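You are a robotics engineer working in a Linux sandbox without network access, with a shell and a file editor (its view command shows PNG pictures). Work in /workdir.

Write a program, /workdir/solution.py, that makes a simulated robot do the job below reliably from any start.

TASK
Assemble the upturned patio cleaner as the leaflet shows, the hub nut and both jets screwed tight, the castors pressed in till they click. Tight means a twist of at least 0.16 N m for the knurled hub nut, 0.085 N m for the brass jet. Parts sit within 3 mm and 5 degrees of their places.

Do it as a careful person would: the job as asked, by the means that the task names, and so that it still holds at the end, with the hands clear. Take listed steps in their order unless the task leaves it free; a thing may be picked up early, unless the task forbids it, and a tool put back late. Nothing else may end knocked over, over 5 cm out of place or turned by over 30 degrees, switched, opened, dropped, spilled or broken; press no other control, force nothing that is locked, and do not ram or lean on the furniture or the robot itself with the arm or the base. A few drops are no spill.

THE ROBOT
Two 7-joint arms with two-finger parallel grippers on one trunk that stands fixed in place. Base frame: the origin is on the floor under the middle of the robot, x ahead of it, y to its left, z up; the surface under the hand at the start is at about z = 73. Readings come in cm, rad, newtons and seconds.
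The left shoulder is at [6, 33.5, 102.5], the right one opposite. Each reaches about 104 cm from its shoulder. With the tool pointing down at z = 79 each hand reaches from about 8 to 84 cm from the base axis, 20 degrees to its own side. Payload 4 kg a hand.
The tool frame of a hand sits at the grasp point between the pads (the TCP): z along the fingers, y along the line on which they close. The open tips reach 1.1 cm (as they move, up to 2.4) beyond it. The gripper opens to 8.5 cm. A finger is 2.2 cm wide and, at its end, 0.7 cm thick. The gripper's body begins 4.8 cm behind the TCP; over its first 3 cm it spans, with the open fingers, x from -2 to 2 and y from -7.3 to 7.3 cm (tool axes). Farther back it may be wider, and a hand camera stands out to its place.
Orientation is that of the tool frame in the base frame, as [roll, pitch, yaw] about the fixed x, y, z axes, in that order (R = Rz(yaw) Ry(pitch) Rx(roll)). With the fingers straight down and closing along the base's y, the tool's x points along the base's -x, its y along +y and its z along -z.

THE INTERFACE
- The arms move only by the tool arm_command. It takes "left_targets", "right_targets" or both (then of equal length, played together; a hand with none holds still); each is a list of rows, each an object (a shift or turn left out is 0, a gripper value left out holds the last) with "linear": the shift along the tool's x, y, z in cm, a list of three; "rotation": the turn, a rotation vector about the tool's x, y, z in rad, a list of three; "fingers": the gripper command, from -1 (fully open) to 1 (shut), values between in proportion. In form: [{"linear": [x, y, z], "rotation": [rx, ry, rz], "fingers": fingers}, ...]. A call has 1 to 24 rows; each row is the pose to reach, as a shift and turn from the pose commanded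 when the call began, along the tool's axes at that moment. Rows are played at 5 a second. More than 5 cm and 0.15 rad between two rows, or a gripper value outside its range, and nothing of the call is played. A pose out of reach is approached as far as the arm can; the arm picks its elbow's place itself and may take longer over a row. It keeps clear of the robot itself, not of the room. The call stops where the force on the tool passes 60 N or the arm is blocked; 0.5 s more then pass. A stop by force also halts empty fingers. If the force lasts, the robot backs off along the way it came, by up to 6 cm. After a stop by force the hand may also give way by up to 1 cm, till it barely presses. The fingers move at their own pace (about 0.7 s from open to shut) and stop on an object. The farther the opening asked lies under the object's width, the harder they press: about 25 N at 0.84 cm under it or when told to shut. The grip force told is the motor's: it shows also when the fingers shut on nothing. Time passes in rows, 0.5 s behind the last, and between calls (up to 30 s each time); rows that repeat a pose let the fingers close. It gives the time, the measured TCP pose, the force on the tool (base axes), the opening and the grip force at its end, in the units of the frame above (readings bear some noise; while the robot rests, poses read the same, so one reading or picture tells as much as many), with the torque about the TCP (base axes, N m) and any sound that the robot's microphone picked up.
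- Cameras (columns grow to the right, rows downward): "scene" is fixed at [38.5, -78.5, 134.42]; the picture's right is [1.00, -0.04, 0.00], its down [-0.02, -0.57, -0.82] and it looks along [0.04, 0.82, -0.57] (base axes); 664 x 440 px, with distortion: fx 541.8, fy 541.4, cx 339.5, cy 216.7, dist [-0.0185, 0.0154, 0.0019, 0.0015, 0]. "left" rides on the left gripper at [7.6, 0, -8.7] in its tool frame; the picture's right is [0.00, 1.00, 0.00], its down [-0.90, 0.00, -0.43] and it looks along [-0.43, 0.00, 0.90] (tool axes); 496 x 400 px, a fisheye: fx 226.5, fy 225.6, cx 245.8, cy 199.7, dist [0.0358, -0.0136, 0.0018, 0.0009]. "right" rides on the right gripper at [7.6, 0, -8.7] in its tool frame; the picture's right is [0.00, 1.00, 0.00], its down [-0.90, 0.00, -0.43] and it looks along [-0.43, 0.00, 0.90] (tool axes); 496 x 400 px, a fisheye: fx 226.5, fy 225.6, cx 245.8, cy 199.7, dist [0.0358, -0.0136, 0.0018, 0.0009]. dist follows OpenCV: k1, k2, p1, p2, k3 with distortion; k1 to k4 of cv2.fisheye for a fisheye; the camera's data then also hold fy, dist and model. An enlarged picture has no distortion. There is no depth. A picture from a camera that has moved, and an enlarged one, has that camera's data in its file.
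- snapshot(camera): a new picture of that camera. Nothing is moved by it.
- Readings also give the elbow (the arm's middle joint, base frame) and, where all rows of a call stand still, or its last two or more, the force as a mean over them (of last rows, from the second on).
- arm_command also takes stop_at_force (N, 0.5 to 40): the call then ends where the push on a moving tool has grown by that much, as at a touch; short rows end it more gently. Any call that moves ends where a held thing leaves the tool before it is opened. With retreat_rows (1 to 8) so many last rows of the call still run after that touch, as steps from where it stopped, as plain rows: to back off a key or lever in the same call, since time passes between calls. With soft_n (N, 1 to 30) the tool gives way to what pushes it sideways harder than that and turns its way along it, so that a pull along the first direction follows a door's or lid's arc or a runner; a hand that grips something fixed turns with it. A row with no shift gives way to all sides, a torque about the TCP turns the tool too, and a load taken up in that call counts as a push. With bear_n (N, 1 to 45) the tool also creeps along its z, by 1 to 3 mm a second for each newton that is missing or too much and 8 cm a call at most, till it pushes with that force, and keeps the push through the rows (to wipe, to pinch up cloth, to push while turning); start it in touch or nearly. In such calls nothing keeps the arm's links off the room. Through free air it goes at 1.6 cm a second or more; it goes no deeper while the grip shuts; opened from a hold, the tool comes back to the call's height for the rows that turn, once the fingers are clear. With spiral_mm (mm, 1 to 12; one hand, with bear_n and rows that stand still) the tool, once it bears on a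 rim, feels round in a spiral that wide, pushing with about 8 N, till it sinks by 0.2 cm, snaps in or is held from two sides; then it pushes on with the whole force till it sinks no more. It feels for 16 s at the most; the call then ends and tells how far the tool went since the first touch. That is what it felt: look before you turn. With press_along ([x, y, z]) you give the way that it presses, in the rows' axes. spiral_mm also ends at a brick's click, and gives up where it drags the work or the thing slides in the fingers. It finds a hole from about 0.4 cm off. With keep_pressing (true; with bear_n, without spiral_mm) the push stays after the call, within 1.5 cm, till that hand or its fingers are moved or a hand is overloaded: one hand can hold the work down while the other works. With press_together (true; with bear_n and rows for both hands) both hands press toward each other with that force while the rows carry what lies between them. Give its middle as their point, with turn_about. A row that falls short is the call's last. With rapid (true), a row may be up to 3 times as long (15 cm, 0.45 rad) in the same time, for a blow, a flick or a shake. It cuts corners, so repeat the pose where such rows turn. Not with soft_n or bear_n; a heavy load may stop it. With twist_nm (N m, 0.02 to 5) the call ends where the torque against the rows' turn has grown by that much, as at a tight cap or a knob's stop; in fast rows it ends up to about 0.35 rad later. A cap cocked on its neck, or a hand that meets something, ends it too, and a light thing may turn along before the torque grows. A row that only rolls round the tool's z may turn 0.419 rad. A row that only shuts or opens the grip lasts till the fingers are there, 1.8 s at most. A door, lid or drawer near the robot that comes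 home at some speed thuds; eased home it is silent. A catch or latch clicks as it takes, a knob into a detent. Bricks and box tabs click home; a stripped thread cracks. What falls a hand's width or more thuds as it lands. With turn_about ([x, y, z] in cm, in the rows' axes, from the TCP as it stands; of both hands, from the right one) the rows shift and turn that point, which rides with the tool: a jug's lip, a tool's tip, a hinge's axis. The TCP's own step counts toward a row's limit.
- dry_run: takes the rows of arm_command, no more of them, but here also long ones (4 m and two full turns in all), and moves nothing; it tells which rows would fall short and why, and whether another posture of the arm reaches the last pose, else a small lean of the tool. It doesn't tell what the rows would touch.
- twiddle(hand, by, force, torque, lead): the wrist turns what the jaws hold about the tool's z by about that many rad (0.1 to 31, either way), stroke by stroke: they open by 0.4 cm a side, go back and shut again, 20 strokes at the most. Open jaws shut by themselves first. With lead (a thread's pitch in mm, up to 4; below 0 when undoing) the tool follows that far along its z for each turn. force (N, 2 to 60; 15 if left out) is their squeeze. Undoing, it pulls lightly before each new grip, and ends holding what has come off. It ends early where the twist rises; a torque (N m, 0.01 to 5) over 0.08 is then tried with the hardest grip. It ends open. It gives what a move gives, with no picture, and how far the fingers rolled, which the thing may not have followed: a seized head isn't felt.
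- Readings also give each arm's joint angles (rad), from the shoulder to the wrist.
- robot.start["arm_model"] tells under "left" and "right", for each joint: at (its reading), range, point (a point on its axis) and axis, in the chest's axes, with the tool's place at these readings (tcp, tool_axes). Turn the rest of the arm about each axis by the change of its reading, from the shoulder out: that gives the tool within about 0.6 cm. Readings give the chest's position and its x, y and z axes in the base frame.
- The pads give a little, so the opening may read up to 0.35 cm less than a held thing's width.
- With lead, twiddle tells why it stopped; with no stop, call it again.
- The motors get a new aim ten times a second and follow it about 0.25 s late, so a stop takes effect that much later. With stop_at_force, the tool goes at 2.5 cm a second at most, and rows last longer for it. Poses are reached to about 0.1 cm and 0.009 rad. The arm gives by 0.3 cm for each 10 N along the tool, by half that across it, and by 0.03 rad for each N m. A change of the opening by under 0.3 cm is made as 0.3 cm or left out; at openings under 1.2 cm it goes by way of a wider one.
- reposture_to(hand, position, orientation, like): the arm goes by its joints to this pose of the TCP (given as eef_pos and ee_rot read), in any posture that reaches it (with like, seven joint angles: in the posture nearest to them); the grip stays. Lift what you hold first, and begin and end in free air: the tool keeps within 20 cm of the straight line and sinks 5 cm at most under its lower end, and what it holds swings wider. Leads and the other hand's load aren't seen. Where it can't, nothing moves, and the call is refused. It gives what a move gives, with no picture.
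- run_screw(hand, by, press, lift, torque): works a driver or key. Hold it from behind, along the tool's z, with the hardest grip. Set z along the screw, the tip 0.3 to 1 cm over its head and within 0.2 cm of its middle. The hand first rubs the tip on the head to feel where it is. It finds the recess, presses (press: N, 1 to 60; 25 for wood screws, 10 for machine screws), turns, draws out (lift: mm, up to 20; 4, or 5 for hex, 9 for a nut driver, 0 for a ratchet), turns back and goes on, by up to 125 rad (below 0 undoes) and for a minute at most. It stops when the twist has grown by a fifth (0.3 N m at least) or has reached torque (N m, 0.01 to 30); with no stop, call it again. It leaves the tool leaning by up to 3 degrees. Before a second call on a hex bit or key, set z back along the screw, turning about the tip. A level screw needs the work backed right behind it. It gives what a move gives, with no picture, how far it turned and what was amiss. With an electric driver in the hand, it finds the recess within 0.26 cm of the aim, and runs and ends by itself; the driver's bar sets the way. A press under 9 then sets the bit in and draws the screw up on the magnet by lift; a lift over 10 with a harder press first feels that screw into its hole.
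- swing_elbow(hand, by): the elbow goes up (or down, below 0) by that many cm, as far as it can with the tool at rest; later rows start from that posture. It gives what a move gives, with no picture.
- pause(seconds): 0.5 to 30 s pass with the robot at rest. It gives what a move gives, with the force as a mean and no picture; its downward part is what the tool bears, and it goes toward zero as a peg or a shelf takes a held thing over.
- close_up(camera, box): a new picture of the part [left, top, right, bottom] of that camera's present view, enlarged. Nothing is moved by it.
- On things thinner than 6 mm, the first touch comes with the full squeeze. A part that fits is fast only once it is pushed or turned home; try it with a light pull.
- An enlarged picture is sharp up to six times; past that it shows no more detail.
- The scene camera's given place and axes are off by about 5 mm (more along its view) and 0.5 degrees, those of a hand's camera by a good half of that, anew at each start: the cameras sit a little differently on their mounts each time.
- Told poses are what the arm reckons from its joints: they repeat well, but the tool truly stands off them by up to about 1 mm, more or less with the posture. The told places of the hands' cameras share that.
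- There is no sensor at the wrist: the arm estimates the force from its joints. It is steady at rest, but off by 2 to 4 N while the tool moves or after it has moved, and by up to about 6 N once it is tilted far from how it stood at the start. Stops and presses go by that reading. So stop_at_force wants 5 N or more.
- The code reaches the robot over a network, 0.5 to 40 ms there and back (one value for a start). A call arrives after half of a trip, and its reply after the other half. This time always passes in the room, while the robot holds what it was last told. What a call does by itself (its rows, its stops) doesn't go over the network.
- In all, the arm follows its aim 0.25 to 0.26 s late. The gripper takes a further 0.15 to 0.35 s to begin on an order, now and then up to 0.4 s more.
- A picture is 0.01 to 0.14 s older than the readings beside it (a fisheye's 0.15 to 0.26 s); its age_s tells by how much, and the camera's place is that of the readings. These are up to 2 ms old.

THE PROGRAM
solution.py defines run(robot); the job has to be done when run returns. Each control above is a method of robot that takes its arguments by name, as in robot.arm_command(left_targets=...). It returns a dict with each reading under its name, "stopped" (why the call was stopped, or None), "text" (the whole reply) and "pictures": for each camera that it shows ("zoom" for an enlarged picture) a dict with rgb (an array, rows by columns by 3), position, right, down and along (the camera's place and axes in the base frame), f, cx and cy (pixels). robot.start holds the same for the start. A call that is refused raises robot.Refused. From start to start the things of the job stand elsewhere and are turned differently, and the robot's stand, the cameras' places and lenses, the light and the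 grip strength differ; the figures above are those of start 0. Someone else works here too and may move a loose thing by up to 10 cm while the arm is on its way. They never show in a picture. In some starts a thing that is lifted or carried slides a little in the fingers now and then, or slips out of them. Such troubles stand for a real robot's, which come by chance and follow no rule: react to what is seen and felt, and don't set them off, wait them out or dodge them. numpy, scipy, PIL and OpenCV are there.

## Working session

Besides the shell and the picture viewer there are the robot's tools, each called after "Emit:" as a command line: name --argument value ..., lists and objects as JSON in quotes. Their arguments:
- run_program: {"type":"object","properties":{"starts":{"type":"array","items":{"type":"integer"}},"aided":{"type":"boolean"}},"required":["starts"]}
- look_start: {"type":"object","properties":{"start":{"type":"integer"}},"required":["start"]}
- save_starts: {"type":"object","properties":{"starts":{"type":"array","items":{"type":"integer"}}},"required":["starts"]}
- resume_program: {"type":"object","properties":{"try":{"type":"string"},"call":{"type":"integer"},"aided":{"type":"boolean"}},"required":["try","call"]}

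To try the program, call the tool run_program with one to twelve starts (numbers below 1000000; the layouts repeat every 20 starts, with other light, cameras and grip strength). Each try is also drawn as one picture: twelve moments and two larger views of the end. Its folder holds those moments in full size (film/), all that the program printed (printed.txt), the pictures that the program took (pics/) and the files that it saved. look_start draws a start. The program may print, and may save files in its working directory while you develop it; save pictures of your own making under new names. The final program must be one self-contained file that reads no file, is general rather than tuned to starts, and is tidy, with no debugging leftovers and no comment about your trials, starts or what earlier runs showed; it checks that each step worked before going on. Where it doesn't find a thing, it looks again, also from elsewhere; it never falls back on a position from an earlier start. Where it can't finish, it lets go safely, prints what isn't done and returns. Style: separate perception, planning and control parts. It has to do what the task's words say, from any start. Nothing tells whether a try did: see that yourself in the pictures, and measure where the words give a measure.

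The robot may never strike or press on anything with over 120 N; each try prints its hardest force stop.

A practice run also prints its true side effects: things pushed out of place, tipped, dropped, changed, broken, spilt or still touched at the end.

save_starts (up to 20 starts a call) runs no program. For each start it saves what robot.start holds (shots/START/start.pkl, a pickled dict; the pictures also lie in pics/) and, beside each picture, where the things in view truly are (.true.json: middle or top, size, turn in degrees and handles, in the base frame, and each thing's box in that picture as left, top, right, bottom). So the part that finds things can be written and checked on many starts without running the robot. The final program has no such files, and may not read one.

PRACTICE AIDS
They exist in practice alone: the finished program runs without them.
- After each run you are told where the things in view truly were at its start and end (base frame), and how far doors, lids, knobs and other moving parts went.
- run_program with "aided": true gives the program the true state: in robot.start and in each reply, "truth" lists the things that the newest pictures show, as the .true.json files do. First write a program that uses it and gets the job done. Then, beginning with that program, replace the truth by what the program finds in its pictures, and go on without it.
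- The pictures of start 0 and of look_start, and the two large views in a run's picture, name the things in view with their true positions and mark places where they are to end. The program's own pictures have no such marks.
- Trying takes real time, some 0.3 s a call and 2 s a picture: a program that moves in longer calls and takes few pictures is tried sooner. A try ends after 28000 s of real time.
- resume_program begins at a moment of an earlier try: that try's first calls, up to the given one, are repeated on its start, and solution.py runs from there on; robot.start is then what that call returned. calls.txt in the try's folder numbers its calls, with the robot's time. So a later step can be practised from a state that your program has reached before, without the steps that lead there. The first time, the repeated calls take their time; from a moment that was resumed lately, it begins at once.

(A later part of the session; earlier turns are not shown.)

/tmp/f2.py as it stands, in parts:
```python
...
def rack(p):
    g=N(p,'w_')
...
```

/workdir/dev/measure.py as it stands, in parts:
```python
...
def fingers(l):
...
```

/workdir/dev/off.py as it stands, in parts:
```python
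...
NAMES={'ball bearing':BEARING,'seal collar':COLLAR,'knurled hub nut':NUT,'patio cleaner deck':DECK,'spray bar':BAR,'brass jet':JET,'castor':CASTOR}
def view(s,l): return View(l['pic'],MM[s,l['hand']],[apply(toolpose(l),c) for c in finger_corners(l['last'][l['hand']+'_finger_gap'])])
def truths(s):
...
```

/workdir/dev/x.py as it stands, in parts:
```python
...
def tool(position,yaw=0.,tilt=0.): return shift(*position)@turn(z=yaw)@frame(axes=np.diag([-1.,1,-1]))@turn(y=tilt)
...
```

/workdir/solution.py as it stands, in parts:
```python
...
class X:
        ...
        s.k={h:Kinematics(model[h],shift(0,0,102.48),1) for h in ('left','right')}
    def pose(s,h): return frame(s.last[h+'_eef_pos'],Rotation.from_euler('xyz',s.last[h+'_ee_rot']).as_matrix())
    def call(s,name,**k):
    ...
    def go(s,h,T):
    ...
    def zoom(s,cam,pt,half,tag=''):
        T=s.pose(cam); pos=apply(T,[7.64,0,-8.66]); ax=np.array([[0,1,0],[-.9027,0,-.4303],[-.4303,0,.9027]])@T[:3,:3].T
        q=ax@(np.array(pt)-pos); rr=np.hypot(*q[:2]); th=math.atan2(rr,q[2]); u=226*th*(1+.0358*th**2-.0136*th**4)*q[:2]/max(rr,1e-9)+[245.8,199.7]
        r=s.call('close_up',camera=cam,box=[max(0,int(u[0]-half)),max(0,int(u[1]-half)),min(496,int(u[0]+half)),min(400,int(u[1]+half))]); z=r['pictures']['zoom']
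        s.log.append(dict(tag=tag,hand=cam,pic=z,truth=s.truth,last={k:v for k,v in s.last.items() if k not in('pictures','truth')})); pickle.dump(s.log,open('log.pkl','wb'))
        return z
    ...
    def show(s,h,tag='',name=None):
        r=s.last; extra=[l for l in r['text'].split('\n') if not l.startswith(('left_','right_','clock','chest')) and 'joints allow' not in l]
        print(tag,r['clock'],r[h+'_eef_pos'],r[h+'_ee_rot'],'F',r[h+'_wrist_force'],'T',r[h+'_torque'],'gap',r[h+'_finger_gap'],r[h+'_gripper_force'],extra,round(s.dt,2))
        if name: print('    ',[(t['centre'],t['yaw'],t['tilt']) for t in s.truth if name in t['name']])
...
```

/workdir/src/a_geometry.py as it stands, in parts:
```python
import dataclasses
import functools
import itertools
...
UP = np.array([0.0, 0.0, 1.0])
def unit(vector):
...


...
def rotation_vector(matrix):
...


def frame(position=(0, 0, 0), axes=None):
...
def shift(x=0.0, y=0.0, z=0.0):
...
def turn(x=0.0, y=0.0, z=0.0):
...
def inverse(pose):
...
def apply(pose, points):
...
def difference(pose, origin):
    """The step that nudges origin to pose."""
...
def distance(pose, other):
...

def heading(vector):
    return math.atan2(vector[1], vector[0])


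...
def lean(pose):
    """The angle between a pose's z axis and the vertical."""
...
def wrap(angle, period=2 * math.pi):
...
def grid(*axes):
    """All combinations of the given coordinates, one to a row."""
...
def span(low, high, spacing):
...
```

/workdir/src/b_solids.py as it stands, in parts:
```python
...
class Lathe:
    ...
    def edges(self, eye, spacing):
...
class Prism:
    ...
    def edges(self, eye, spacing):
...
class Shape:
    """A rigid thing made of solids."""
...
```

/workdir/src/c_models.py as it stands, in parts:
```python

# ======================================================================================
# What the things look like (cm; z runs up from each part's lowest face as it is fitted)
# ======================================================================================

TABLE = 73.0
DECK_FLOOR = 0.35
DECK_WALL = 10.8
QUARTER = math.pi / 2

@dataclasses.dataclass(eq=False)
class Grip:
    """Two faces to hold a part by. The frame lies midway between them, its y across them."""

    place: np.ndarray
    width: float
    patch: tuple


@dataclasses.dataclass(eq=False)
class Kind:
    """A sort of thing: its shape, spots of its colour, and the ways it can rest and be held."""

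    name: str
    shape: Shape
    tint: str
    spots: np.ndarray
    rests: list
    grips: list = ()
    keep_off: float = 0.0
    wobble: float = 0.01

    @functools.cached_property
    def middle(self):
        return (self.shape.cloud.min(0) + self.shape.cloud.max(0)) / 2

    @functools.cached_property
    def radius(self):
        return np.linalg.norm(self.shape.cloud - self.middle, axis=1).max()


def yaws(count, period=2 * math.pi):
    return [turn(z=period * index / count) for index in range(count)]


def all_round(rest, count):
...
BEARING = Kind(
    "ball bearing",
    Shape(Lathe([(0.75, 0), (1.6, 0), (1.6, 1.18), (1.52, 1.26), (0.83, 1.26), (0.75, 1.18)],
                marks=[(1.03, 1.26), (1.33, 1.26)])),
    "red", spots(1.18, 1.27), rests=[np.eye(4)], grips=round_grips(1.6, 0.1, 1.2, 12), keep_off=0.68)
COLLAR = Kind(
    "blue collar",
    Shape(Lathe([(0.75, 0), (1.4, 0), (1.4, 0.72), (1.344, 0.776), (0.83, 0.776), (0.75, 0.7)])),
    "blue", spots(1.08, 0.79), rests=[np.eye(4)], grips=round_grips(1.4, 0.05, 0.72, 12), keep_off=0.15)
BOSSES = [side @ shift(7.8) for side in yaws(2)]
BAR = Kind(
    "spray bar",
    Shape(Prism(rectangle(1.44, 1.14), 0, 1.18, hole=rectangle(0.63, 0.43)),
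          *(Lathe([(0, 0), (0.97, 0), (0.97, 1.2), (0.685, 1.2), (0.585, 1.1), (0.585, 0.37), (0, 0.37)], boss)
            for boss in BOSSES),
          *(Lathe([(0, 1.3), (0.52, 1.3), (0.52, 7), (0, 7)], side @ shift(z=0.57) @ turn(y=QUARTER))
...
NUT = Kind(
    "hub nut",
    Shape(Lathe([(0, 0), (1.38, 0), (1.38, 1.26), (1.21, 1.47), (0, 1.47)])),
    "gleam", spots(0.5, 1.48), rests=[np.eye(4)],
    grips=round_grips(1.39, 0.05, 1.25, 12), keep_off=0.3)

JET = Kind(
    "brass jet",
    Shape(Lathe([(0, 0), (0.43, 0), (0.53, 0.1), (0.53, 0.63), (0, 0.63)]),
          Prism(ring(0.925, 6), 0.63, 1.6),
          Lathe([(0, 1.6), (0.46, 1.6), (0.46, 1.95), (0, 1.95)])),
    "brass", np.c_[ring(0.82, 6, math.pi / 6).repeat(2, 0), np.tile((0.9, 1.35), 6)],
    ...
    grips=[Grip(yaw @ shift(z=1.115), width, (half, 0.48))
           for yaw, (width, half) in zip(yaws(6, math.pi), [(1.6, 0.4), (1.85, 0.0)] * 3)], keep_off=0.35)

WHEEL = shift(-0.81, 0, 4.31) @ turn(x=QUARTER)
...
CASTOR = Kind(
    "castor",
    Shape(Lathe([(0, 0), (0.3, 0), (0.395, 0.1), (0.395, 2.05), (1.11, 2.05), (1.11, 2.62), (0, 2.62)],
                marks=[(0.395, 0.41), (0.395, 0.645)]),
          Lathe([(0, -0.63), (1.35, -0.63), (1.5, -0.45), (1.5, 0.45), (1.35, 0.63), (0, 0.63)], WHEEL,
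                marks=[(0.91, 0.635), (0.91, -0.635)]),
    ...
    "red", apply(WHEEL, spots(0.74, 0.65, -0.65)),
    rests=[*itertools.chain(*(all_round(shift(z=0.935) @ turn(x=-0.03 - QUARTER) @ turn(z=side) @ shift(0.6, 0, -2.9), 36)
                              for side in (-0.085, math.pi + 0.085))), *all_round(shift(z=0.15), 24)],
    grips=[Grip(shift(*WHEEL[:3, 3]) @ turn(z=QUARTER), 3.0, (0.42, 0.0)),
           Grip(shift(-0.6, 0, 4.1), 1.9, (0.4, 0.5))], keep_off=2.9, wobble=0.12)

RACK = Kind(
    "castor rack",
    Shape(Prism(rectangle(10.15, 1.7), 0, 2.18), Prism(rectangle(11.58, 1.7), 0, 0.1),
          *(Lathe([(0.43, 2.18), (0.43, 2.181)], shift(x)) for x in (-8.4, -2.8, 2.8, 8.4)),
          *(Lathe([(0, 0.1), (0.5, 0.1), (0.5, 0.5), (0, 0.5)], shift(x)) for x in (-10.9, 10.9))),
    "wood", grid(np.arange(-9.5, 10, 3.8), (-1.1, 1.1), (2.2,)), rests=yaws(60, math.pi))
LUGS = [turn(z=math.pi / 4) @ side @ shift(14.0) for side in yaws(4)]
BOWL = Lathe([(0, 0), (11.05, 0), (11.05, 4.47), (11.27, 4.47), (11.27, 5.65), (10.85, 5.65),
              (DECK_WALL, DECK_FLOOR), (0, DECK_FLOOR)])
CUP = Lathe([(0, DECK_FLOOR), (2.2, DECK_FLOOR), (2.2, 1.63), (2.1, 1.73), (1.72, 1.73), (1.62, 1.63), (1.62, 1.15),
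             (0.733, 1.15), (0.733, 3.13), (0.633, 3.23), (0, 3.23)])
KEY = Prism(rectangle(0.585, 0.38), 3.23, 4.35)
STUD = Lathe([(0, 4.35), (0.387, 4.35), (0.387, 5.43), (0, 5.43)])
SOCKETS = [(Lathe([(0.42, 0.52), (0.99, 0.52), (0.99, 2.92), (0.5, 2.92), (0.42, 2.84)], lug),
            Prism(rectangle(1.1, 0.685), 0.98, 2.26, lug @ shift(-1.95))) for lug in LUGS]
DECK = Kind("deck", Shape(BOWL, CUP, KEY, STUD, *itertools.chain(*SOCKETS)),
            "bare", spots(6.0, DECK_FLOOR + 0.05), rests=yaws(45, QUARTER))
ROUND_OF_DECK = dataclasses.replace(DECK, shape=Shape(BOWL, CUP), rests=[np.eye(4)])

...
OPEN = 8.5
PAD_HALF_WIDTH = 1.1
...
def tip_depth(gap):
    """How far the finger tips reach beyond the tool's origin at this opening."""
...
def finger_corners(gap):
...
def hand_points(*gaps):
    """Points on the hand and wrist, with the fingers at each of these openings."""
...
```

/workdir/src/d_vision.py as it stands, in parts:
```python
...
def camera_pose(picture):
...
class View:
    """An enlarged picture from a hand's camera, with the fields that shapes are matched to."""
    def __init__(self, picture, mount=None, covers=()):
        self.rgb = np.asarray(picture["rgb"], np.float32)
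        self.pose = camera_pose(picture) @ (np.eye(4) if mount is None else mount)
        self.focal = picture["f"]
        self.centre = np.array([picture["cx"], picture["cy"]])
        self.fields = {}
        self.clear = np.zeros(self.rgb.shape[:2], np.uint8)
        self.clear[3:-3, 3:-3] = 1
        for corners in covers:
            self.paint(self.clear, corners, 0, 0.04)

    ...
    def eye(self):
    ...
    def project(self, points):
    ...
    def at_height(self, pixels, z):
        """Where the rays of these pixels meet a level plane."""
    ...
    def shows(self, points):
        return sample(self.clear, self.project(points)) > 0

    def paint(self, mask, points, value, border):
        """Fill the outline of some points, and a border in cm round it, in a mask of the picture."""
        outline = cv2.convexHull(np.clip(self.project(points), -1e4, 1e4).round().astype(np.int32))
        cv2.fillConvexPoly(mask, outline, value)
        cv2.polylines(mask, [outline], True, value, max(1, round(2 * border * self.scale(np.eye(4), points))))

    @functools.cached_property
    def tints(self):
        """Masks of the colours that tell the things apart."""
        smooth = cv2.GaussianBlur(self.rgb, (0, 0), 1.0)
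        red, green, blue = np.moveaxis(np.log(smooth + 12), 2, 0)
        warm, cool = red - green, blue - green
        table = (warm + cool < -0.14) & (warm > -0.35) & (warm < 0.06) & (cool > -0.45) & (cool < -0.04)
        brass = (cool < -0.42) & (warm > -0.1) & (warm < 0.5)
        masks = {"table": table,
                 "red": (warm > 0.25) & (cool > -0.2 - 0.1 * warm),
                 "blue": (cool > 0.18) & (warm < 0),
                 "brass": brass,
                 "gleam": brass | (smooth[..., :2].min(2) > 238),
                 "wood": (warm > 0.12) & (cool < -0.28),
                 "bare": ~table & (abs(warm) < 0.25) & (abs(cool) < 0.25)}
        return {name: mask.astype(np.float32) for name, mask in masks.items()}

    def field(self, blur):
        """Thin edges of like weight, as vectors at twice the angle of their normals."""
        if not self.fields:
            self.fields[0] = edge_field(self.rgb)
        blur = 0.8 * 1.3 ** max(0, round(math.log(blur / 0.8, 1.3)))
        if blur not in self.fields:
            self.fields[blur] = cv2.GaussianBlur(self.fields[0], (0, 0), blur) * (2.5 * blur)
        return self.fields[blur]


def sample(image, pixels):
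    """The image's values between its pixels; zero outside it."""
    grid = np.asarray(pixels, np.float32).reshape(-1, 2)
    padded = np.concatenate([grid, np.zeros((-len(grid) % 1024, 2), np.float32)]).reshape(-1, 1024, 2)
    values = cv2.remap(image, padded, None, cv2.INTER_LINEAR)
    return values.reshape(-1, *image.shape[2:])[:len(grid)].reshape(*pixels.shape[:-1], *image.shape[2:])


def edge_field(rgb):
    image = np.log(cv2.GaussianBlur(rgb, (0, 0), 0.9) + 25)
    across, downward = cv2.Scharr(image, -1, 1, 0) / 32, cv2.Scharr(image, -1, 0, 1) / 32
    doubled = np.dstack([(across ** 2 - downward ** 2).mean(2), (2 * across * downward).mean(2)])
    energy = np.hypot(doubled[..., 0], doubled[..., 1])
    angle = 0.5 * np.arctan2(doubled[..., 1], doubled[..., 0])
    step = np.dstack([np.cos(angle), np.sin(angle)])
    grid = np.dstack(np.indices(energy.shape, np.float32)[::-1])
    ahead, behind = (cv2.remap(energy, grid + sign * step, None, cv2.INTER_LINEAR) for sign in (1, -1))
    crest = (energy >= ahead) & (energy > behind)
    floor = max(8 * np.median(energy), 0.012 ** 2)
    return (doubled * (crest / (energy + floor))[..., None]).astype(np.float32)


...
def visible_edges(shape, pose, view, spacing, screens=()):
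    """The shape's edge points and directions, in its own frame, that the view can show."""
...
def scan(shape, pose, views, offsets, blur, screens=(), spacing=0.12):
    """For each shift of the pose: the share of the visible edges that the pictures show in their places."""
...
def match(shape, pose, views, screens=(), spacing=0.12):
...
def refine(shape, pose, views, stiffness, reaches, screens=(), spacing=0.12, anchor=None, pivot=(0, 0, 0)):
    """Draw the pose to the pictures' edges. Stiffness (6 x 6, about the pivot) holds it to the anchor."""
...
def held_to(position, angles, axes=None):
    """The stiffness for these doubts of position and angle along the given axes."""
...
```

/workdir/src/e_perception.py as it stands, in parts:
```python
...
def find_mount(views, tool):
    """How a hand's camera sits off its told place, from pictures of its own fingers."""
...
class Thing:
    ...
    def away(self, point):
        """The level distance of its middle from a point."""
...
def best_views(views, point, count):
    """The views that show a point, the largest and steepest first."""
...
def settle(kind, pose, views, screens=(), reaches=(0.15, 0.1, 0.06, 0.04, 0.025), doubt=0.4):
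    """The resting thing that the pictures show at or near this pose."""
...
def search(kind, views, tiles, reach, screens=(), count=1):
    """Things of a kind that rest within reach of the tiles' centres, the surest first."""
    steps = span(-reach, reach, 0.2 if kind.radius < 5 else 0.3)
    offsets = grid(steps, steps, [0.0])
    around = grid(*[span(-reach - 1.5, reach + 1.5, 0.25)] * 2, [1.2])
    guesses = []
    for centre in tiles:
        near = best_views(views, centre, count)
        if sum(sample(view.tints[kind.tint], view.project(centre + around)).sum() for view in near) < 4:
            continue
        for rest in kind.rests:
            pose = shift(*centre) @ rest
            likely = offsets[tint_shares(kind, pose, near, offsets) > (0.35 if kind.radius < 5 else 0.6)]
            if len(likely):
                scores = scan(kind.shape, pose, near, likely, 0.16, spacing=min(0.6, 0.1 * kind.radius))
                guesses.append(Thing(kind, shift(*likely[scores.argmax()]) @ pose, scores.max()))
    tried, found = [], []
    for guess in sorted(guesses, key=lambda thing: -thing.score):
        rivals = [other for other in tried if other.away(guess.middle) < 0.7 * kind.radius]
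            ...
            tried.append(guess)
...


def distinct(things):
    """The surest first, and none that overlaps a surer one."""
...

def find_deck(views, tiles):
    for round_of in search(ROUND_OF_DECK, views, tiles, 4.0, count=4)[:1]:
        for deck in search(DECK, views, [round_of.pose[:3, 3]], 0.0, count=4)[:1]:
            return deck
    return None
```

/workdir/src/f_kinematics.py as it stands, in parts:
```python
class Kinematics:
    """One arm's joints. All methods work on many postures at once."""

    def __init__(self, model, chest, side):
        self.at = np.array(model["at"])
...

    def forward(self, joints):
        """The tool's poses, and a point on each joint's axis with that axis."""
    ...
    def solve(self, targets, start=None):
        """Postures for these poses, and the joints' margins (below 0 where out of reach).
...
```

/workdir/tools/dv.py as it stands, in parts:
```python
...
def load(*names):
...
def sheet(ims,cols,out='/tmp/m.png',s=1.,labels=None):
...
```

```bash
cd /workdir && cat > /tmp/g3.py <<'E'
exec(open('/workdir/dev/off.py').read())
D={}
for s in range(1,11):
    o=[]
    for l in log(s):
        t=l.get('was')
        if not t: continue
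        k=NAMES[t['name']]; v=view(s,l)
        if k is DECK: p=shift(*t['centre'][:2],73)@turn(z=math.radians(t['yaw'])); sh=Shape(CUP,KEY,STUD); p=refine(sh,p,[v],held_to([.3,.3,.05],[.003,.003,.02]),[.2,.1,.05])
        elif k is CASTOR and t['centre'][2]!=74: continue
        else: p=search(k,[v],[np.r_[t['centre'][:2],73.]],.6)[0].pose; sh=k.shape
        p=refine(sh,p,[v],held_to([.5,.5,.5],[k.wobble/2,k.wobble/2,.1]),[.04,.025,.02,.015,.015],pivot=k.middle)
        e=apply(p,k.middle)-t['centre']; dz=p[2,3]-73 if k not in(JET,CASTOR) else apply(p,k.middle)[2]-73-(.8 if k is JET else .95)
        D.setdefault(k.name,[]).append(dz); o.append(f"{l['hand'][0]}{'F' if t['centre'][0]>50 else 'N'} {k.name.split()[-1][:3]} {e[0]:.2f} {e[1]:.2f} {dz:.2f}")
    if s in(2,3,6,8): print(s,' | '.join(sorted(o)))
for k,d in D.items(): print(k,np.median(d).round(2),np.std(d).round(2))
E
python3 /tmp/g3.py
```

```text
2 lF bar 0.11 -0.04 -0.04 | lN bea 0.10 -0.03 0.02 | lN cas 0.01 -0.11 0.05 | lN col 0.14 0.01 -0.01 | lN nut 0.15 -0.13 0.03 | rF jet 0.11 0.14 -0.02 | rN cas 0.03 0.01 0.01 | rN cas 0.05 0.00 -0.04 | rN cas 0.11 0.04 0.02 | rN dec 0.04 -0.02 0.04 | rN jet 0.09 0.05 -0.01
3 lF bar 0.01 -0.01 -0.08 | lF bea 0.03 0.05 0.00 | lF dec -0.02 0.04 0.06 | lN cas -0.01 0.06 0.00 | lN nut -0.03 0.05 0.03 | rF cas 0.06 0.11 0.16 | rF cas 0.09 0.13 0.15 | rF jet 0.09 0.06 0.01 | rN cas 0.17 0.00 0.04 | rN col 0.18 -0.00 0.10 | rN jet 0.10 -0.10 0.05
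6 lF bea -0.02 0.03 0.01 | lF col -0.03 -0.04 0.06 | lF dec 0.04 -0.03 -0.01 | lF nut 0.07 0.01 -0.04 | lN bar 0.09 -0.11 -0.05 | lN cas -0.04 -0.04 -0.02 | rF cas 0.19 -0.21 0.12 | rF cas 0.26 -0.14 0.18 | rF jet 0.26 -0.15 -0.02 | rN cas 0.09 -0.04 0.08 | rN jet 0.16 -0.01 0.02
8 lF bea -0.07 -0.10 0.04 | lF nut -0.01 -0.04 -0.04 | lN bar -0.02 -0.01 -0.02 | lN col 0.04 0.02 0.05 | rF cas -0.15 -0.26 0.15 | rF jet -0.07 -0.17 0.05 | rN cas -0.03 0.04 0.10 | rN cas -0.05 0.08 0.10 | rN cas -0.08 0.08 0.11 | rN cas -0.08 0.09 0.07 | rN dec -0.05 0.07 0.12 | rN jet -0.03 0.08 0.13
hub nut -0.0 0.04
ball bearing 0.01 0.02
blue collar 0.04 0.04
spray bar -0.04 0.02
deck 0.04 0.06
brass jet 0.01 0.05
castor 0.03 0.07
```

```bash
cd /workdir && python3 - <<'E'
s=open('src/a_geometry.py').read()
s=s.replace("import dataclasses\n","import copy\nimport dataclasses\n")
open('src/a_geometry.py','w').write(s)

s=open('src/b_solids.py').read()
s="\n\n"+s.lstrip()
s=s.replace('''    @functools.cached_property
    def cloud(self):''','''    def placed(self, pose):
        """Copies of its solids, moved by a pose."""
        solids = [copy.copy(solid) for solid in self.solids]
        for solid in solids:
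            solid.place = pose @ solid.place
        return solids

    @functools.cached_property
    def cloud(self):''')
open('src/b_solids.py','w').write(s)

s=open('src/d_vision.py').read()
s=s.replace('self.rgb = np.asarray(picture["rgb"], np.float32)','self.rgb = np.asarray(picture["rgb"], np.uint8)')
s=s.replace("        self.fields = {}\n","")
s=s.replace("smooth = cv2.GaussianBlur(self.rgb, (0, 0), 1.0)","smooth = cv2.GaussianBlur(self.rgb.astype(np.float32), (0, 0), 1.0)")
s=s.replace("mask.astype(np.float32) for name","mask.astype(np.uint8) for name")
a=s.index('    def field(self, blur):'); b=s.index('def sample(')
s=s[:a]+'''    def field(self, blur):
        """The picture's edges, smeared over about this many pixels."""
        return smeared_edges(self, 0.8 * 1.3 ** max(0, round(math.log(blur / 0.8, 1.3))))


'''+s[b:]
s=s.replace('''def edge_field(rgb):
    image = np.log(cv2.GaussianBlur(rgb, (0, 0), 0.9) + 25)''','''@functools.lru_cache(32)
def smeared_edges(view, blur):
    return cv2.GaussianBlur(thin_edges(view), (0, 0), blur) * (2.5 * blur)


@functools.lru_cache(16)
def thin_edges(view):
    """Edges one pixel wide and of like weight, as vectors at twice the angle of their normals."""
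    image = np.log(cv2.GaussianBlur(view.rgb.astype(np.float32), (0, 0), 0.9) + 25)''')
s=s.replace("        self.pose = camera_pose","        self.pose = camera_pose")
open('src/d_vision.py','w').write(s)

s=open('src/c_models.py').read()
s=s.replace('''    grips=[Grip(shift(*WHEEL[:3, 3]) @ turn(z=QUARTER), 3.0, (0.42, 0.0)),
           Grip(shift(-0.6, 0, 4.1), 1.9, (0.4, 0.5))], keep_off=2.9, wobble=0.12)''','''    grips=[Grip(shift(*WHEEL[:3, 3]) @ turn(z=QUARTER), 3.0, (0.42, 0.0))], keep_off=2.9, wobble=0.12)''')
s=s.replace('''ROUND_OF_DECK = dataclasses.replace(DECK, shape=Shape(BOWL, CUP), rests=[np.eye(4)])''','''ROUND_OF_DECK = dataclasses.replace(DECK, shape=Shape(BOWL), rests=[np.eye(4)])
PARTS = {BEARING: 1, COLLAR: 1, BAR: 1, NUT: 1, JET: 2, CASTOR: 4}
''')
open('src/c_models.py','w').write(s)

s=open('src/e_perception.py').read()
a=s.index('def find_deck(')
s=s[:a]+'''def find_deck(views, tiles):
    """The deck, but for the quarter turns that its four sockets leave open."""
    for bowl in search(ROUND_OF_DECK, views, tiles, 4.0, count=4)[:1]:
        for deck in search(DECK, views, [bowl.pose[:3, 3]], 0.0, count=4)[:1]:
            if deck.score > 0.3:
                return deck
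    return None


def find_held(kind, expected, tool, view):
    """The part between the fingers, which may have slid or swung on the pads from its expected pose."""
    offsets = grid(span(-1.2, 1.2, 0.1), [0.0], span(-1.2, 1.2, 0.1)) @ tool[:3, :3].T
    stiffness = held_to((0.4, 0.12, 0.4), (0.04, 0.15, 0.1), tool)
    pads = shift(*apply(tool, (0, 0, 1.6)))

    def fitted(guess):
        pose = refine(kind.shape, guess, [view], stiffness, (0.1, 0.06, 0.04, 0.025, 0.015, 0.015), spacing=0.08,
                      pivot=kind.grips[0].place[:3, 3])
        return Thing(kind, pose, match(kind.shape, pose, [view], spacing=0.08))

    best = fitted(expected)
    if best.score < 0.62:
        guesses = []
        for pitch, roll in itertools.product(span(-0.6, 0.6, 0.15), (-0.5, -0.25, 0.0, 0.25, 0.5)):
            pose = pads @ turn(*pitch * tool[:3, 1]) @ inverse(pads) @ expected @ turn(z=roll)
            scores = scan(kind.shape, pose, [view], offsets, 0.08, spacing=0.2)
            guesses.append(Thing(kind, shift(*offsets[scores.argmax()]) @ pose, scores.max()))
        guesses.sort(key=lambda thing: -thing.score)
        best = max([best, *(fitted(guess.pose) for guess in guesses[:5])], key=lambda thing: thing.score)
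    return best


def find_near(shape, expected, pivot, view, screens, reach):
    """The pose and match of a level shape that lies within reach of its expected pose."""
    offsets = grid(span(-reach, reach, 0.08), span(-reach, reach, 0.08), [0.0])
    scores = scan(shape, expected, [view], offsets, 0.06, screens, 0.15)
    pose = refine(shape, shift(*offsets[scores.argmax()]) @ expected, [view],
                  held_to((0.3, 0.3, 0.1), (0.006, 0.006, 0.02)), (0.08, 0.05, 0.03, 0.02, 0.015), screens, 0.1,
                  pivot=pivot)
    return pose, match(shape, pose, [view], screens, 0.1)


MAP_CORNER = np.array([0.0, -70.0])
MAP_CELL = 0.2
MAP_SIZE = (500, 700)
LEAFLET_SLOPE = 1.45
LEAFLET_TOP = 28.0


def map_cells(points):
    cells = np.clip((points[..., :2] - MAP_CORNER) / MAP_CELL, 0, np.subtract(MAP_SIZE, 1)).astype(int)
    return cells[..., 0], cells[..., 1]


def disc(radius):
    return cv2.getStructuringElement(cv2.MORPH_ELLIPSE, (2 * round(radius) + 1,) * 2)


def find_clutter(views, things):
    """Upper bounds for the heights of all else on the table: what no picture shows to be free air."""
    step = 2
    cells = MAP_CORNER + (grid(*(np.arange(0, size, step) for size in MAP_SIZE)) + step / 2) * MAP_CELL
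    taken = []
    for view in views:
        busy = 1 - view.tints["table"]
        for thing in things:
            for solid in thing.kind.shape.solids:
                view.paint(busy, apply(thing.pose, Shape(solid).edges(100 * UP, 1.0)[0]), 0, 0.9)
        kernel = disc(0.75 * view.focal / (view.eye[2] - TABLE))
        taken.append(cv2.morphologyEx(cv2.morphologyEx(busy, cv2.MORPH_CLOSE, kernel), cv2.MORPH_OPEN, kernel))
    heights = np.zeros(len(cells), np.float32)
    standing = np.arange(len(cells))
    for low, high in itertools.pairwise((0.2, 1.5, 2.5, 4.0, 6.0, 8.0, 10.0, 12.0)):
        for view, busy in zip(views, taken):
            points = np.c_[cells[standing], np.full(len(standing), TABLE + low)]
            standing = standing[~view.shows(points) | (sample(busy, view.project(points)) > 0)]
        heights[standing] = high
    heights = heights.reshape(-1, MAP_SIZE[1] // step)
    free = heights == 0
    seen = free.any(0)
    heights[:int(np.median(free.argmax(0)[seen]))] = 1.5
    far_edge = np.where(seen, len(free) - free[::-1].argmax(0), len(free))
    behind = (np.arange(len(free))[:, None] - far_edge + 1) * step * MAP_CELL
    heights = np.where(behind > 0, np.minimum(LEAFLET_SLOPE * behind, LEAFLET_TOP), heights)
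    return heights.repeat(step, 0).repeat(step, 1).astype(np.float32)
'''
open('src/e_perception.py','w').write(s)
E
cat > /tmp/g.py <<'E'
exec(open('/workdir/dev/off.py').read())
I=[]
for s in map(int,sys.argv[2:]):
    V=[view(s,l) for l in log(s) if l['tag']=='survey']; T=truths(s); t0=time.time()
    d=find_deck(V,grid(np.arange(30,67,8.),np.arange(-24,25,8.),[73.])); t1=time.time()
    th=[d]+search(RACK,V,grid(np.arange(26,74,12.),np.arange(-36,50,12.),[73.]),6.)[:1]; t2=time.time()
    o=[]
    for l in log(s):
        if 'deck' in l['tag']:
            v=view(s,l); t=[t for t in T if 'deck' in t['name']][0]; q=round(wrap(math.radians(t['yaw'])-heading(d.pose[:3,0]))/QUARTER)
            o.append((l['tag'][:3],[round(float(find_near(Shape(CUP,KEY,STUD),d.pose@turn(z=(q+i)*QUARTER),(0,0,3),v,[],.6)[1]),2) for i in(0,1)]))
        if l['tag'][:4]=='far ' and l['tag'][4:] in NAMES and 'deck' not in l['tag']:
            v=view(s,l); t=min([t for t in T if t['name']==l['tag'][4:]],key=lambda t:np.linalg.norm(t['centre']-v.at_height((248,248),74.)))
            th+=search(NAMES[t['name']],[v],[np.r_[t['centre'][:2],73.]],.6)[:1]
    t3=time.time(); H=find_clutter(V,th); print(s,round(d.score,2),o,f'{t1-t0:.1f} {t2-t1:.1f} {time.time()-t3:.1f}')
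    im=cv2.applyColorMap(np.clip(np.sqrt(H/28)*255,0,255).astype(np.uint8),cv2.COLORMAP_JET)
    for t in th: im[map_cells(apply(t.pose,t.kind.shape.cloud))]=255
    I.append(im[::-1,::-1][60:450].copy())
sheet(I,3,sys.argv[1],s=.9)
E
export OMP_NUM_THREADS=1; python3 /tmp/g.py /tmp/m.png 1 2 3 4 5 6 & python3 /tmp/g.py /tmp/m2.png 7 8 9 10 > /tmp/o4; wait; cat /tmp/o4
```

```text
1 0.76 [('far', [0.85, 0.79]), ('nea', [0.86, 0.81])] 8.3 4.8 0.6
2 0.74 [('far', [0.87, 0.82]), ('nea', [0.83, 0.78])] 5.3 11.9 0.5
3 0.71 [('far', [0.83, 0.8]), ('nea', [0.86, 0.77])] 5.8 9.7 0.6
4 0.67 [('far', [0.86, 0.79]), ('nea', [0.83, 0.79])] 7.2 4.1 0.5
5 0.72 [('far', [0.84, 0.79]), ('nea', [0.84, 0.78])] 6.0 3.6 0.5
6 0.79 [('far', [0.87, 0.82]), ('nea', [0.89, 0.79])] 5.1 4.2 0.6
7 0.75 [('far', [0.86, 0.81]), ('far', [0.87, 0.81]), ('nea', [0.85, 0.8]), ('nea', [0.85, 0.8])] 7.6 14.6 0.6
8 0.83 [('far', [0.87, 0.8]), ('nea', [0.87, 0.81])] 5.3 17.9 0.7
9 0.79 [('far', [0.88, 0.82]), ('nea', [0.86, 0.8])] 9.1 11.9 0.5
10 0.76 [('far', [0.86, 0.8]), ('nea', [0.87, 0.82])] 5.6 3.8 0.5
```

View /tmp/m.png

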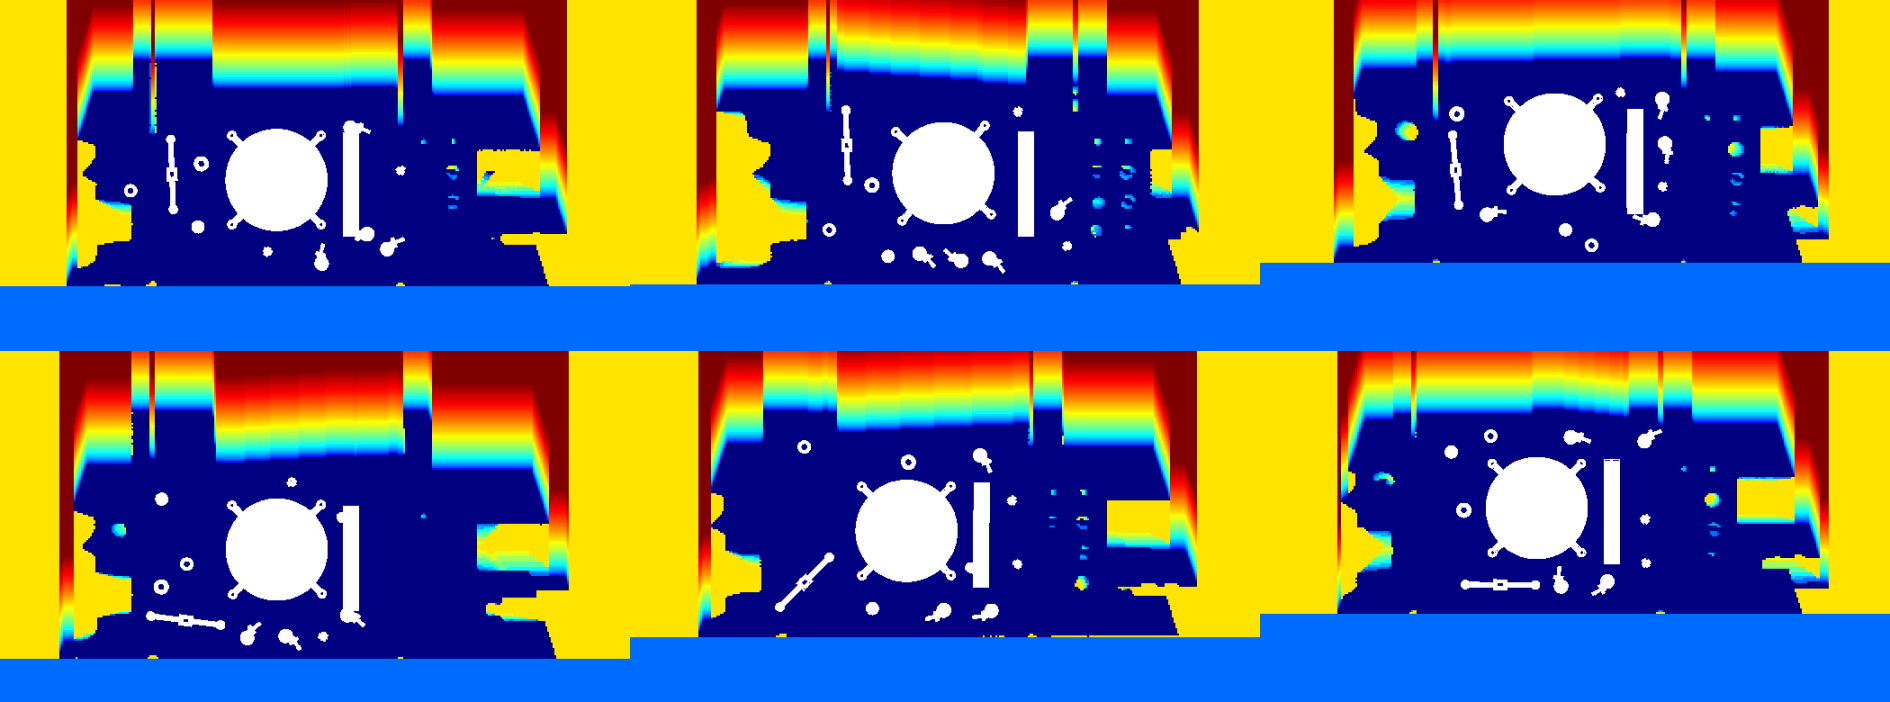

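```bash
cd /workdir && python3 - <<'E'
s=open('src/a_geometry.py').read()
s=s.replace('''def heading(''','''def angle_between(pose, other):
    return float(np.linalg.norm(difference(pose, other)[3:]))


def raised(pose, height):
    return shift(z=height) @ pose


def pointing_down(position, yaw):
    """A tool pose with the fingers straight down; at yaw 0 its camera is on the robot's side."""
    return shift(*position) @ turn(z=yaw) @ turn(y=math.pi)


def heading(''')
open('src/a_geometry.py','w').write(s)

s=open('src/c_models.py').read()
s=s.replace('''    rests: list
    grips: list = ()
    keep_off: float = 0.0
''','''    rests: list
    perches: list = ()
    grips: list = ()
    tilts: tuple = (0.0, -0.25, 0.25)
    keep_off: float = 0.0
''')
s=s.replace('''def yaws(''','''TURNING_TILTS = (0.0, *(sign * tilt for tilt in (0.3, 0.61, 0.785, 0.96) for sign in (-1, 1)))


def yaws(''')
s=s.replace("12), keep_off=0.3)","12), tilts=(0.0,), keep_off=0.3)")
s=s.replace("* 3)], keep_off=0.35)","* 3)],\n    tilts=TURNING_TILTS, keep_off=0.1)")
a=s.index('    rests=[*itertools.chain'); b=s.index('RACK = ')
s=s[:a]+'''    rests=[rest for side in (-0.085, math.pi + 0.085)
           for rest in all_round(shift(z=0.935) @ turn(x=-0.03 - QUARTER) @ turn(z=side) @ shift(0.6, 0, -2.9), 36)],
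    perches=all_round(shift(z=0.15), 24),
    grips=[Grip(shift(*WHEEL[:3, 3]) @ turn(z=QUARTER), 3.0, (0.42, 0.0))],
    tilts=TURNING_TILTS, keep_off=2.9, wobble=0.12)

'''+s[b:]
s=s.replace('''PARTS = {BEARING: 1, COLLAR: 1, BAR: 1, NUT: 1, JET: 2, CASTOR: 4}
''','''

@dataclasses.dataclass(eq=False)
class Seat:
    """A part's place in the deck's frame.

    The part may first touch when it is entry above it, and rests slack above it until it is fastened.
    """

    kind: Kind
    place: np.ndarray
    entry: float
    slack: float = 0.0
    twist: float = 0.0


BAR_HEIGHT = 3.28
THREAD_LEAD_MM = 1.25
STEPS = [[Seat(BEARING, shift(z=1.2), entry=4.3)],
         [Seat(COLLAR, shift(z=2.48), entry=3.0)],
         [Seat(BAR, shift(z=BAR_HEIGHT), entry=2.2)],
         [Seat(NUT, shift(z=4.5), entry=1.0, slack=0.75, twist=0.24)],
         [Seat(JET, boss @ shift(z=BAR_HEIGHT + 0.55), entry=0.7, slack=0.4, twist=0.13) for boss in BOSSES],
         [Seat(CASTOR, shift(*lug[:2, 3], 0.92), entry=2.05, slack=0.12) for lug in LUGS]]
''')
open('src/c_models.py','w').write(s)

s=open('src/e_perception.py').read()
s=s.replace("for rest in kind.rests:","for rest in [*kind.rests, *kind.perches]:")
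a=s.index('def find_clutter(')
s=s[:a]+'''def find_clutter(views, things):
    """Upper bounds for the heights of all else on the table: what no picture shows to be free air."""
    step = 2
    cell = step * MAP_CELL
    cells = MAP_CORNER + grid(*(np.arange(size // step) + 0.5 for size in MAP_SIZE)) * cell
    known = [apply(thing.pose, Shape(solid).edges(100 * UP, 1.0)[0])
             for thing in things for solid in thing.kind.shape.solids]

    def carved(standing, height, masks):
        kept = np.flatnonzero(standing)
        for view, busy in zip(views, masks):
            points = np.c_[cells[kept], np.full(len(kept), TABLE + height)]
            kept = kept[~view.shows(points) | (sample(busy, view.project(points)) > 0)]
        left = np.zeros(len(cells), np.uint8)
        left[kept] = 1
        return left.reshape(-1, MAP_SIZE[1] // step)

    covered = [1 - view.tints["table"] for view in views]
    for view, busy in zip(views, covered):
        for points in known:
            view.paint(busy, points, 0, 0.9)
    standing = cv2.morphologyEx(carved(np.ones(len(cells)), 0.2, covered), cv2.MORPH_CLOSE, disc(0.8 / cell))
    standing = cv2.morphologyEx(standing, cv2.MORPH_OPEN, disc(0.8 / cell))
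    free, heights = standing == 0, 1.3 * standing
    tall = [cv2.morphologyEx(busy & ~view.tints["brass"], cv2.MORPH_OPEN, disc(3))
            for view, busy in zip(views, covered)]
    for low, high in itertools.pairwise((1.3, 2.5, 4.0, 6.0, 8.0, 10.0, 12.0)):
        standing = carved(standing, low, tall)
        heights[cv2.morphologyEx(standing, cv2.MORPH_CLOSE, disc(1.5 / cell)) > 0] = high
    seen = free.any(0)
    heights[:int(np.median(free.argmax(0)[seen])) + 2] = 1.5
    far_edge = np.where(seen, len(free) - free[::-1].argmax(0), len(free))
    behind = (np.arange(len(free))[:, None] - far_edge + 1) * cell
    heights = np.where(behind > 0, np.minimum(LEAFLET_SLOPE * behind, LEAFLET_TOP), heights)
    return heights.repeat(step, 0).repeat(step, 1).astype(np.float32)


def tiles_over(low, high, reach):
    return grid(*(np.arange(start + reach, end + reach, 2 * reach) for start, end in zip(low, high)), [TABLE])


class Bench:
    """What is known of the things on the table."""

    AREA = ((18.0, -45.0), (76.0, 51.0))

    def __init__(self):
        self.deck = None
        self.rack = []
        self.loose = []
        self.fitted = {}
        self.key_votes = 0.0
        self.clutter = np.zeros(MAP_SIZE, np.float32)

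    @property
    def things(self):
        if self.deck is None:
            return []
        fitted = [Thing(seat.kind, self.deck.pose @ pose) for seat, pose in self.fitted.items()]
        return [self.deck, *self.rack, *fitted, *self.loose]

    def ground(self, point):
        """The height of what a loose part would rest on there."""
        return TABLE + DECK_FLOOR * (self.deck.away(point) < DECK_WALL)

    def assembly(self, without=None):
        """The hub, the sockets and the parts fitted so far, as one shape in the deck's frame."""
        parts = (seat.kind.shape.placed(pose) for seat, pose in self.fitted.items() if seat is not without)
        return Shape(CUP, KEY, STUD, *itertools.chain(*SOCKETS, *parts))

    def place_deck(self, views, tiles):
        """Find the deck among these tiles; tells whether it was there."""
        deck = find_deck(views, tiles)
        if deck is None:
            return False
        self.deck, self.key_votes = deck, 0.0
        for view in best_views(views, deck.pose[:3, 3], 3):
            self.vote_on_key(find_near(self.assembly(), self.deck.pose, (0, 0, 3), view, [], 0.5)[0], view)
        return True

    def vote_on_key(self, pose, view, screens=()):
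        """Weigh this picture's word on which way the spindle's key points; tells whether that changed."""
        hub = Shape(CUP, KEY, STUD, *self.assembly().solids[3 + 2 * len(SOCKETS):])
        self.key_votes += match(hub, pose, [view], screens) - match(hub, pose @ turn(z=QUARTER), [view], screens)
        if self.key_votes >= 0:
            return False
        self.deck.pose, self.key_votes = self.deck.pose @ turn(z=QUARTER), -self.key_votes
        return True

    def update(self, wide, close, wanted):
        """Find everything anew in a survey's wide and close pictures; wanted counts the loose parts by kind."""
        if not self.place_deck(wide, tiles_over(*self.AREA, 4.0)):
            return False
        if not self.rack:
            self.rack = [rack for rack in search(RACK, wide, tiles_over(*self.AREA, 6.0), 6.0)[:1] if rack.score > 0.5]
        self.loose = []
        for kind, count in wanted.items():
            self.loose += self.find_loose(kind, count, wide if kind is BAR else close)
        self.clutter = find_clutter(wide, self.things)
        return True

    def find_loose(self, kind, count, views):
        reach = 6.0 if kind is BAR else 3.0
        screens = [thing.screen for thing in self.things if thing not in self.loose]
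        taken = [thing for thing in self.things if thing.kind is kind]
        inside = self.deck.pose[:3, 3] + tiles_over((-12, -12), (12, 12), reach) + (DECK_FLOOR - TABLE) * UP
        found = []
        for tiles in ([tile for tile in tiles_over(*self.AREA, reach) if self.deck.away(tile) > 11 - reach], inside):
            if len(found) < count:
                found = distinct(found + [
                    thing for thing in search(kind, views, tiles, reach, screens)
                    if thing.score > (0.4 if kind is BAR else 0.45) and all(
                        thing.away(other.middle) > 2.0 for other in taken)])
        return found[:count]
'''
open('src/e_perception.py','w').write(s)

s=open('src/f_kinematics.py').read()
s='''

# ======================================================================================
# Planning
# ======================================================================================

'''+s.lstrip().replace("chest, side)","chest)")
open('src/f_kinematics.py','w').write(s)
E
cat > src/g_planning.py <<'E'


HOVER = 9.5
PAD_CLEARANCE = 0.16
WRIST = 31.0
EYE = (7.6, 0.0, -8.7)


@dataclasses.dataclass(eq=False)
class Goal:
    """A pose to leave a part in: on a seat, or on the table if there is none."""

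    pose: np.ndarray
    seat: Seat = None
    cost: float = 0.0


@dataclasses.dataclass(eq=False)
class Grasp:
    """The tool's pose in a part's frame, the part's width there, and how much wider the fingers open."""

    tool: np.ndarray
    width: float
    cost: float = 0.0
    spare: float = 1.4


@dataclasses.dataclass(eq=False)
class Move:
    arm: object
    part: Thing
    grasp: Grasp
    goal: Goal
    cost: float


def trailing_yaw(deck):
    """The castors' yaw in the deck's frame: along the bar, wheels to the right as in the leaflet."""
    return 0.0 if deck.pose[1, 0] > 0 else math.pi


def seat_goals(deck, seats):
    goals = []
    for seat in seats:
        for index, yaw in enumerate(yaws(2 if seat.kind is BAR else 24)):
            pose = deck.pose @ seat.place @ turn(z=trailing_yaw(deck)) @ yaw
            goals.append(Goal(pose, seat, 0.3 if seat.kind is CASTOR and index else 0.0))
    return goals


def pad_place(grip, axes, floors):
    """Where across and along the fingers the pads cover most of a grip's faces, and how well.

    axes is the tool's frame at the grip's middle; floors lists poses of the part with a height to stay above.
    """
    places = grid(span(-1.0, 1.0, 0.05), [0.0], span(-0.3, 1.6, 0.05))
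    corners = grid((-PAD_HALF_WIDTH, PAD_HALF_WIDTH), (-grip.width / 2 - 1.0, grip.width / 2 + 1.0), [0.0])
    for pose, floor in floors:
        places = places[apply(pose @ axes, places)[:, 2] + (corners @ (pose @ axes)[2, :3]).min() >= floor]
    if not len(places):
        return None, 0.0
    half_x, half_z = grip.patch
    faces = apply(inverse(axes) @ grip.place, grid(np.linspace(-half_x, half_x, 5), [0.0],
                                                   np.linspace(-half_z, half_z, 5)))
    inside = np.minimum(PAD_HALF_WIDTH - abs(faces[:, 0] - places[:, :1]), places[:, 2:] - faces[:, 2])
    cover = np.clip(inside + 0.1, 0, 0.7).mean(1) / 0.7 - 0.03 * abs(places[:, 0]) - 0.01 * places[:, 2]
    return places[cover.argmax()], cover.max()


def grasps(part, ground, goal):
    """The ways to hold a part that keep the pads clear where it lies and in the goal's attitude."""
    kind = part.kind
    floors = [(part.pose, ground + PAD_CLEARANCE), (goal, TABLE + PAD_CLEARANCE), (np.eye(4), kind.keep_off)]
    for grip, side in itertools.product(kind.grips, (1, -1)):
        across = side * (part.pose @ grip.place)[:3, 1]
        if abs(across[2]) > 0.4:
            continue
        down = unit(across * across[2] - UP)
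        upright = frame(apply(part.pose, grip.place[:3, 3]), np.c_[np.cross(across, down), across, down])
        for tilt in kind.tilts:
            axes = inverse(part.pose) @ upright @ turn(y=tilt)
            if (goal @ axes)[2, 2] > -0.5:
                continue
            place, cover = pad_place(grip, axes, floors)
            if cover > 0.15:
                tool = axes @ shift(*place) @ shift(z=-tip_depth(grip.width))
                yield Grasp(tool, grip.width, 2 * (1 - cover))


class Relief:
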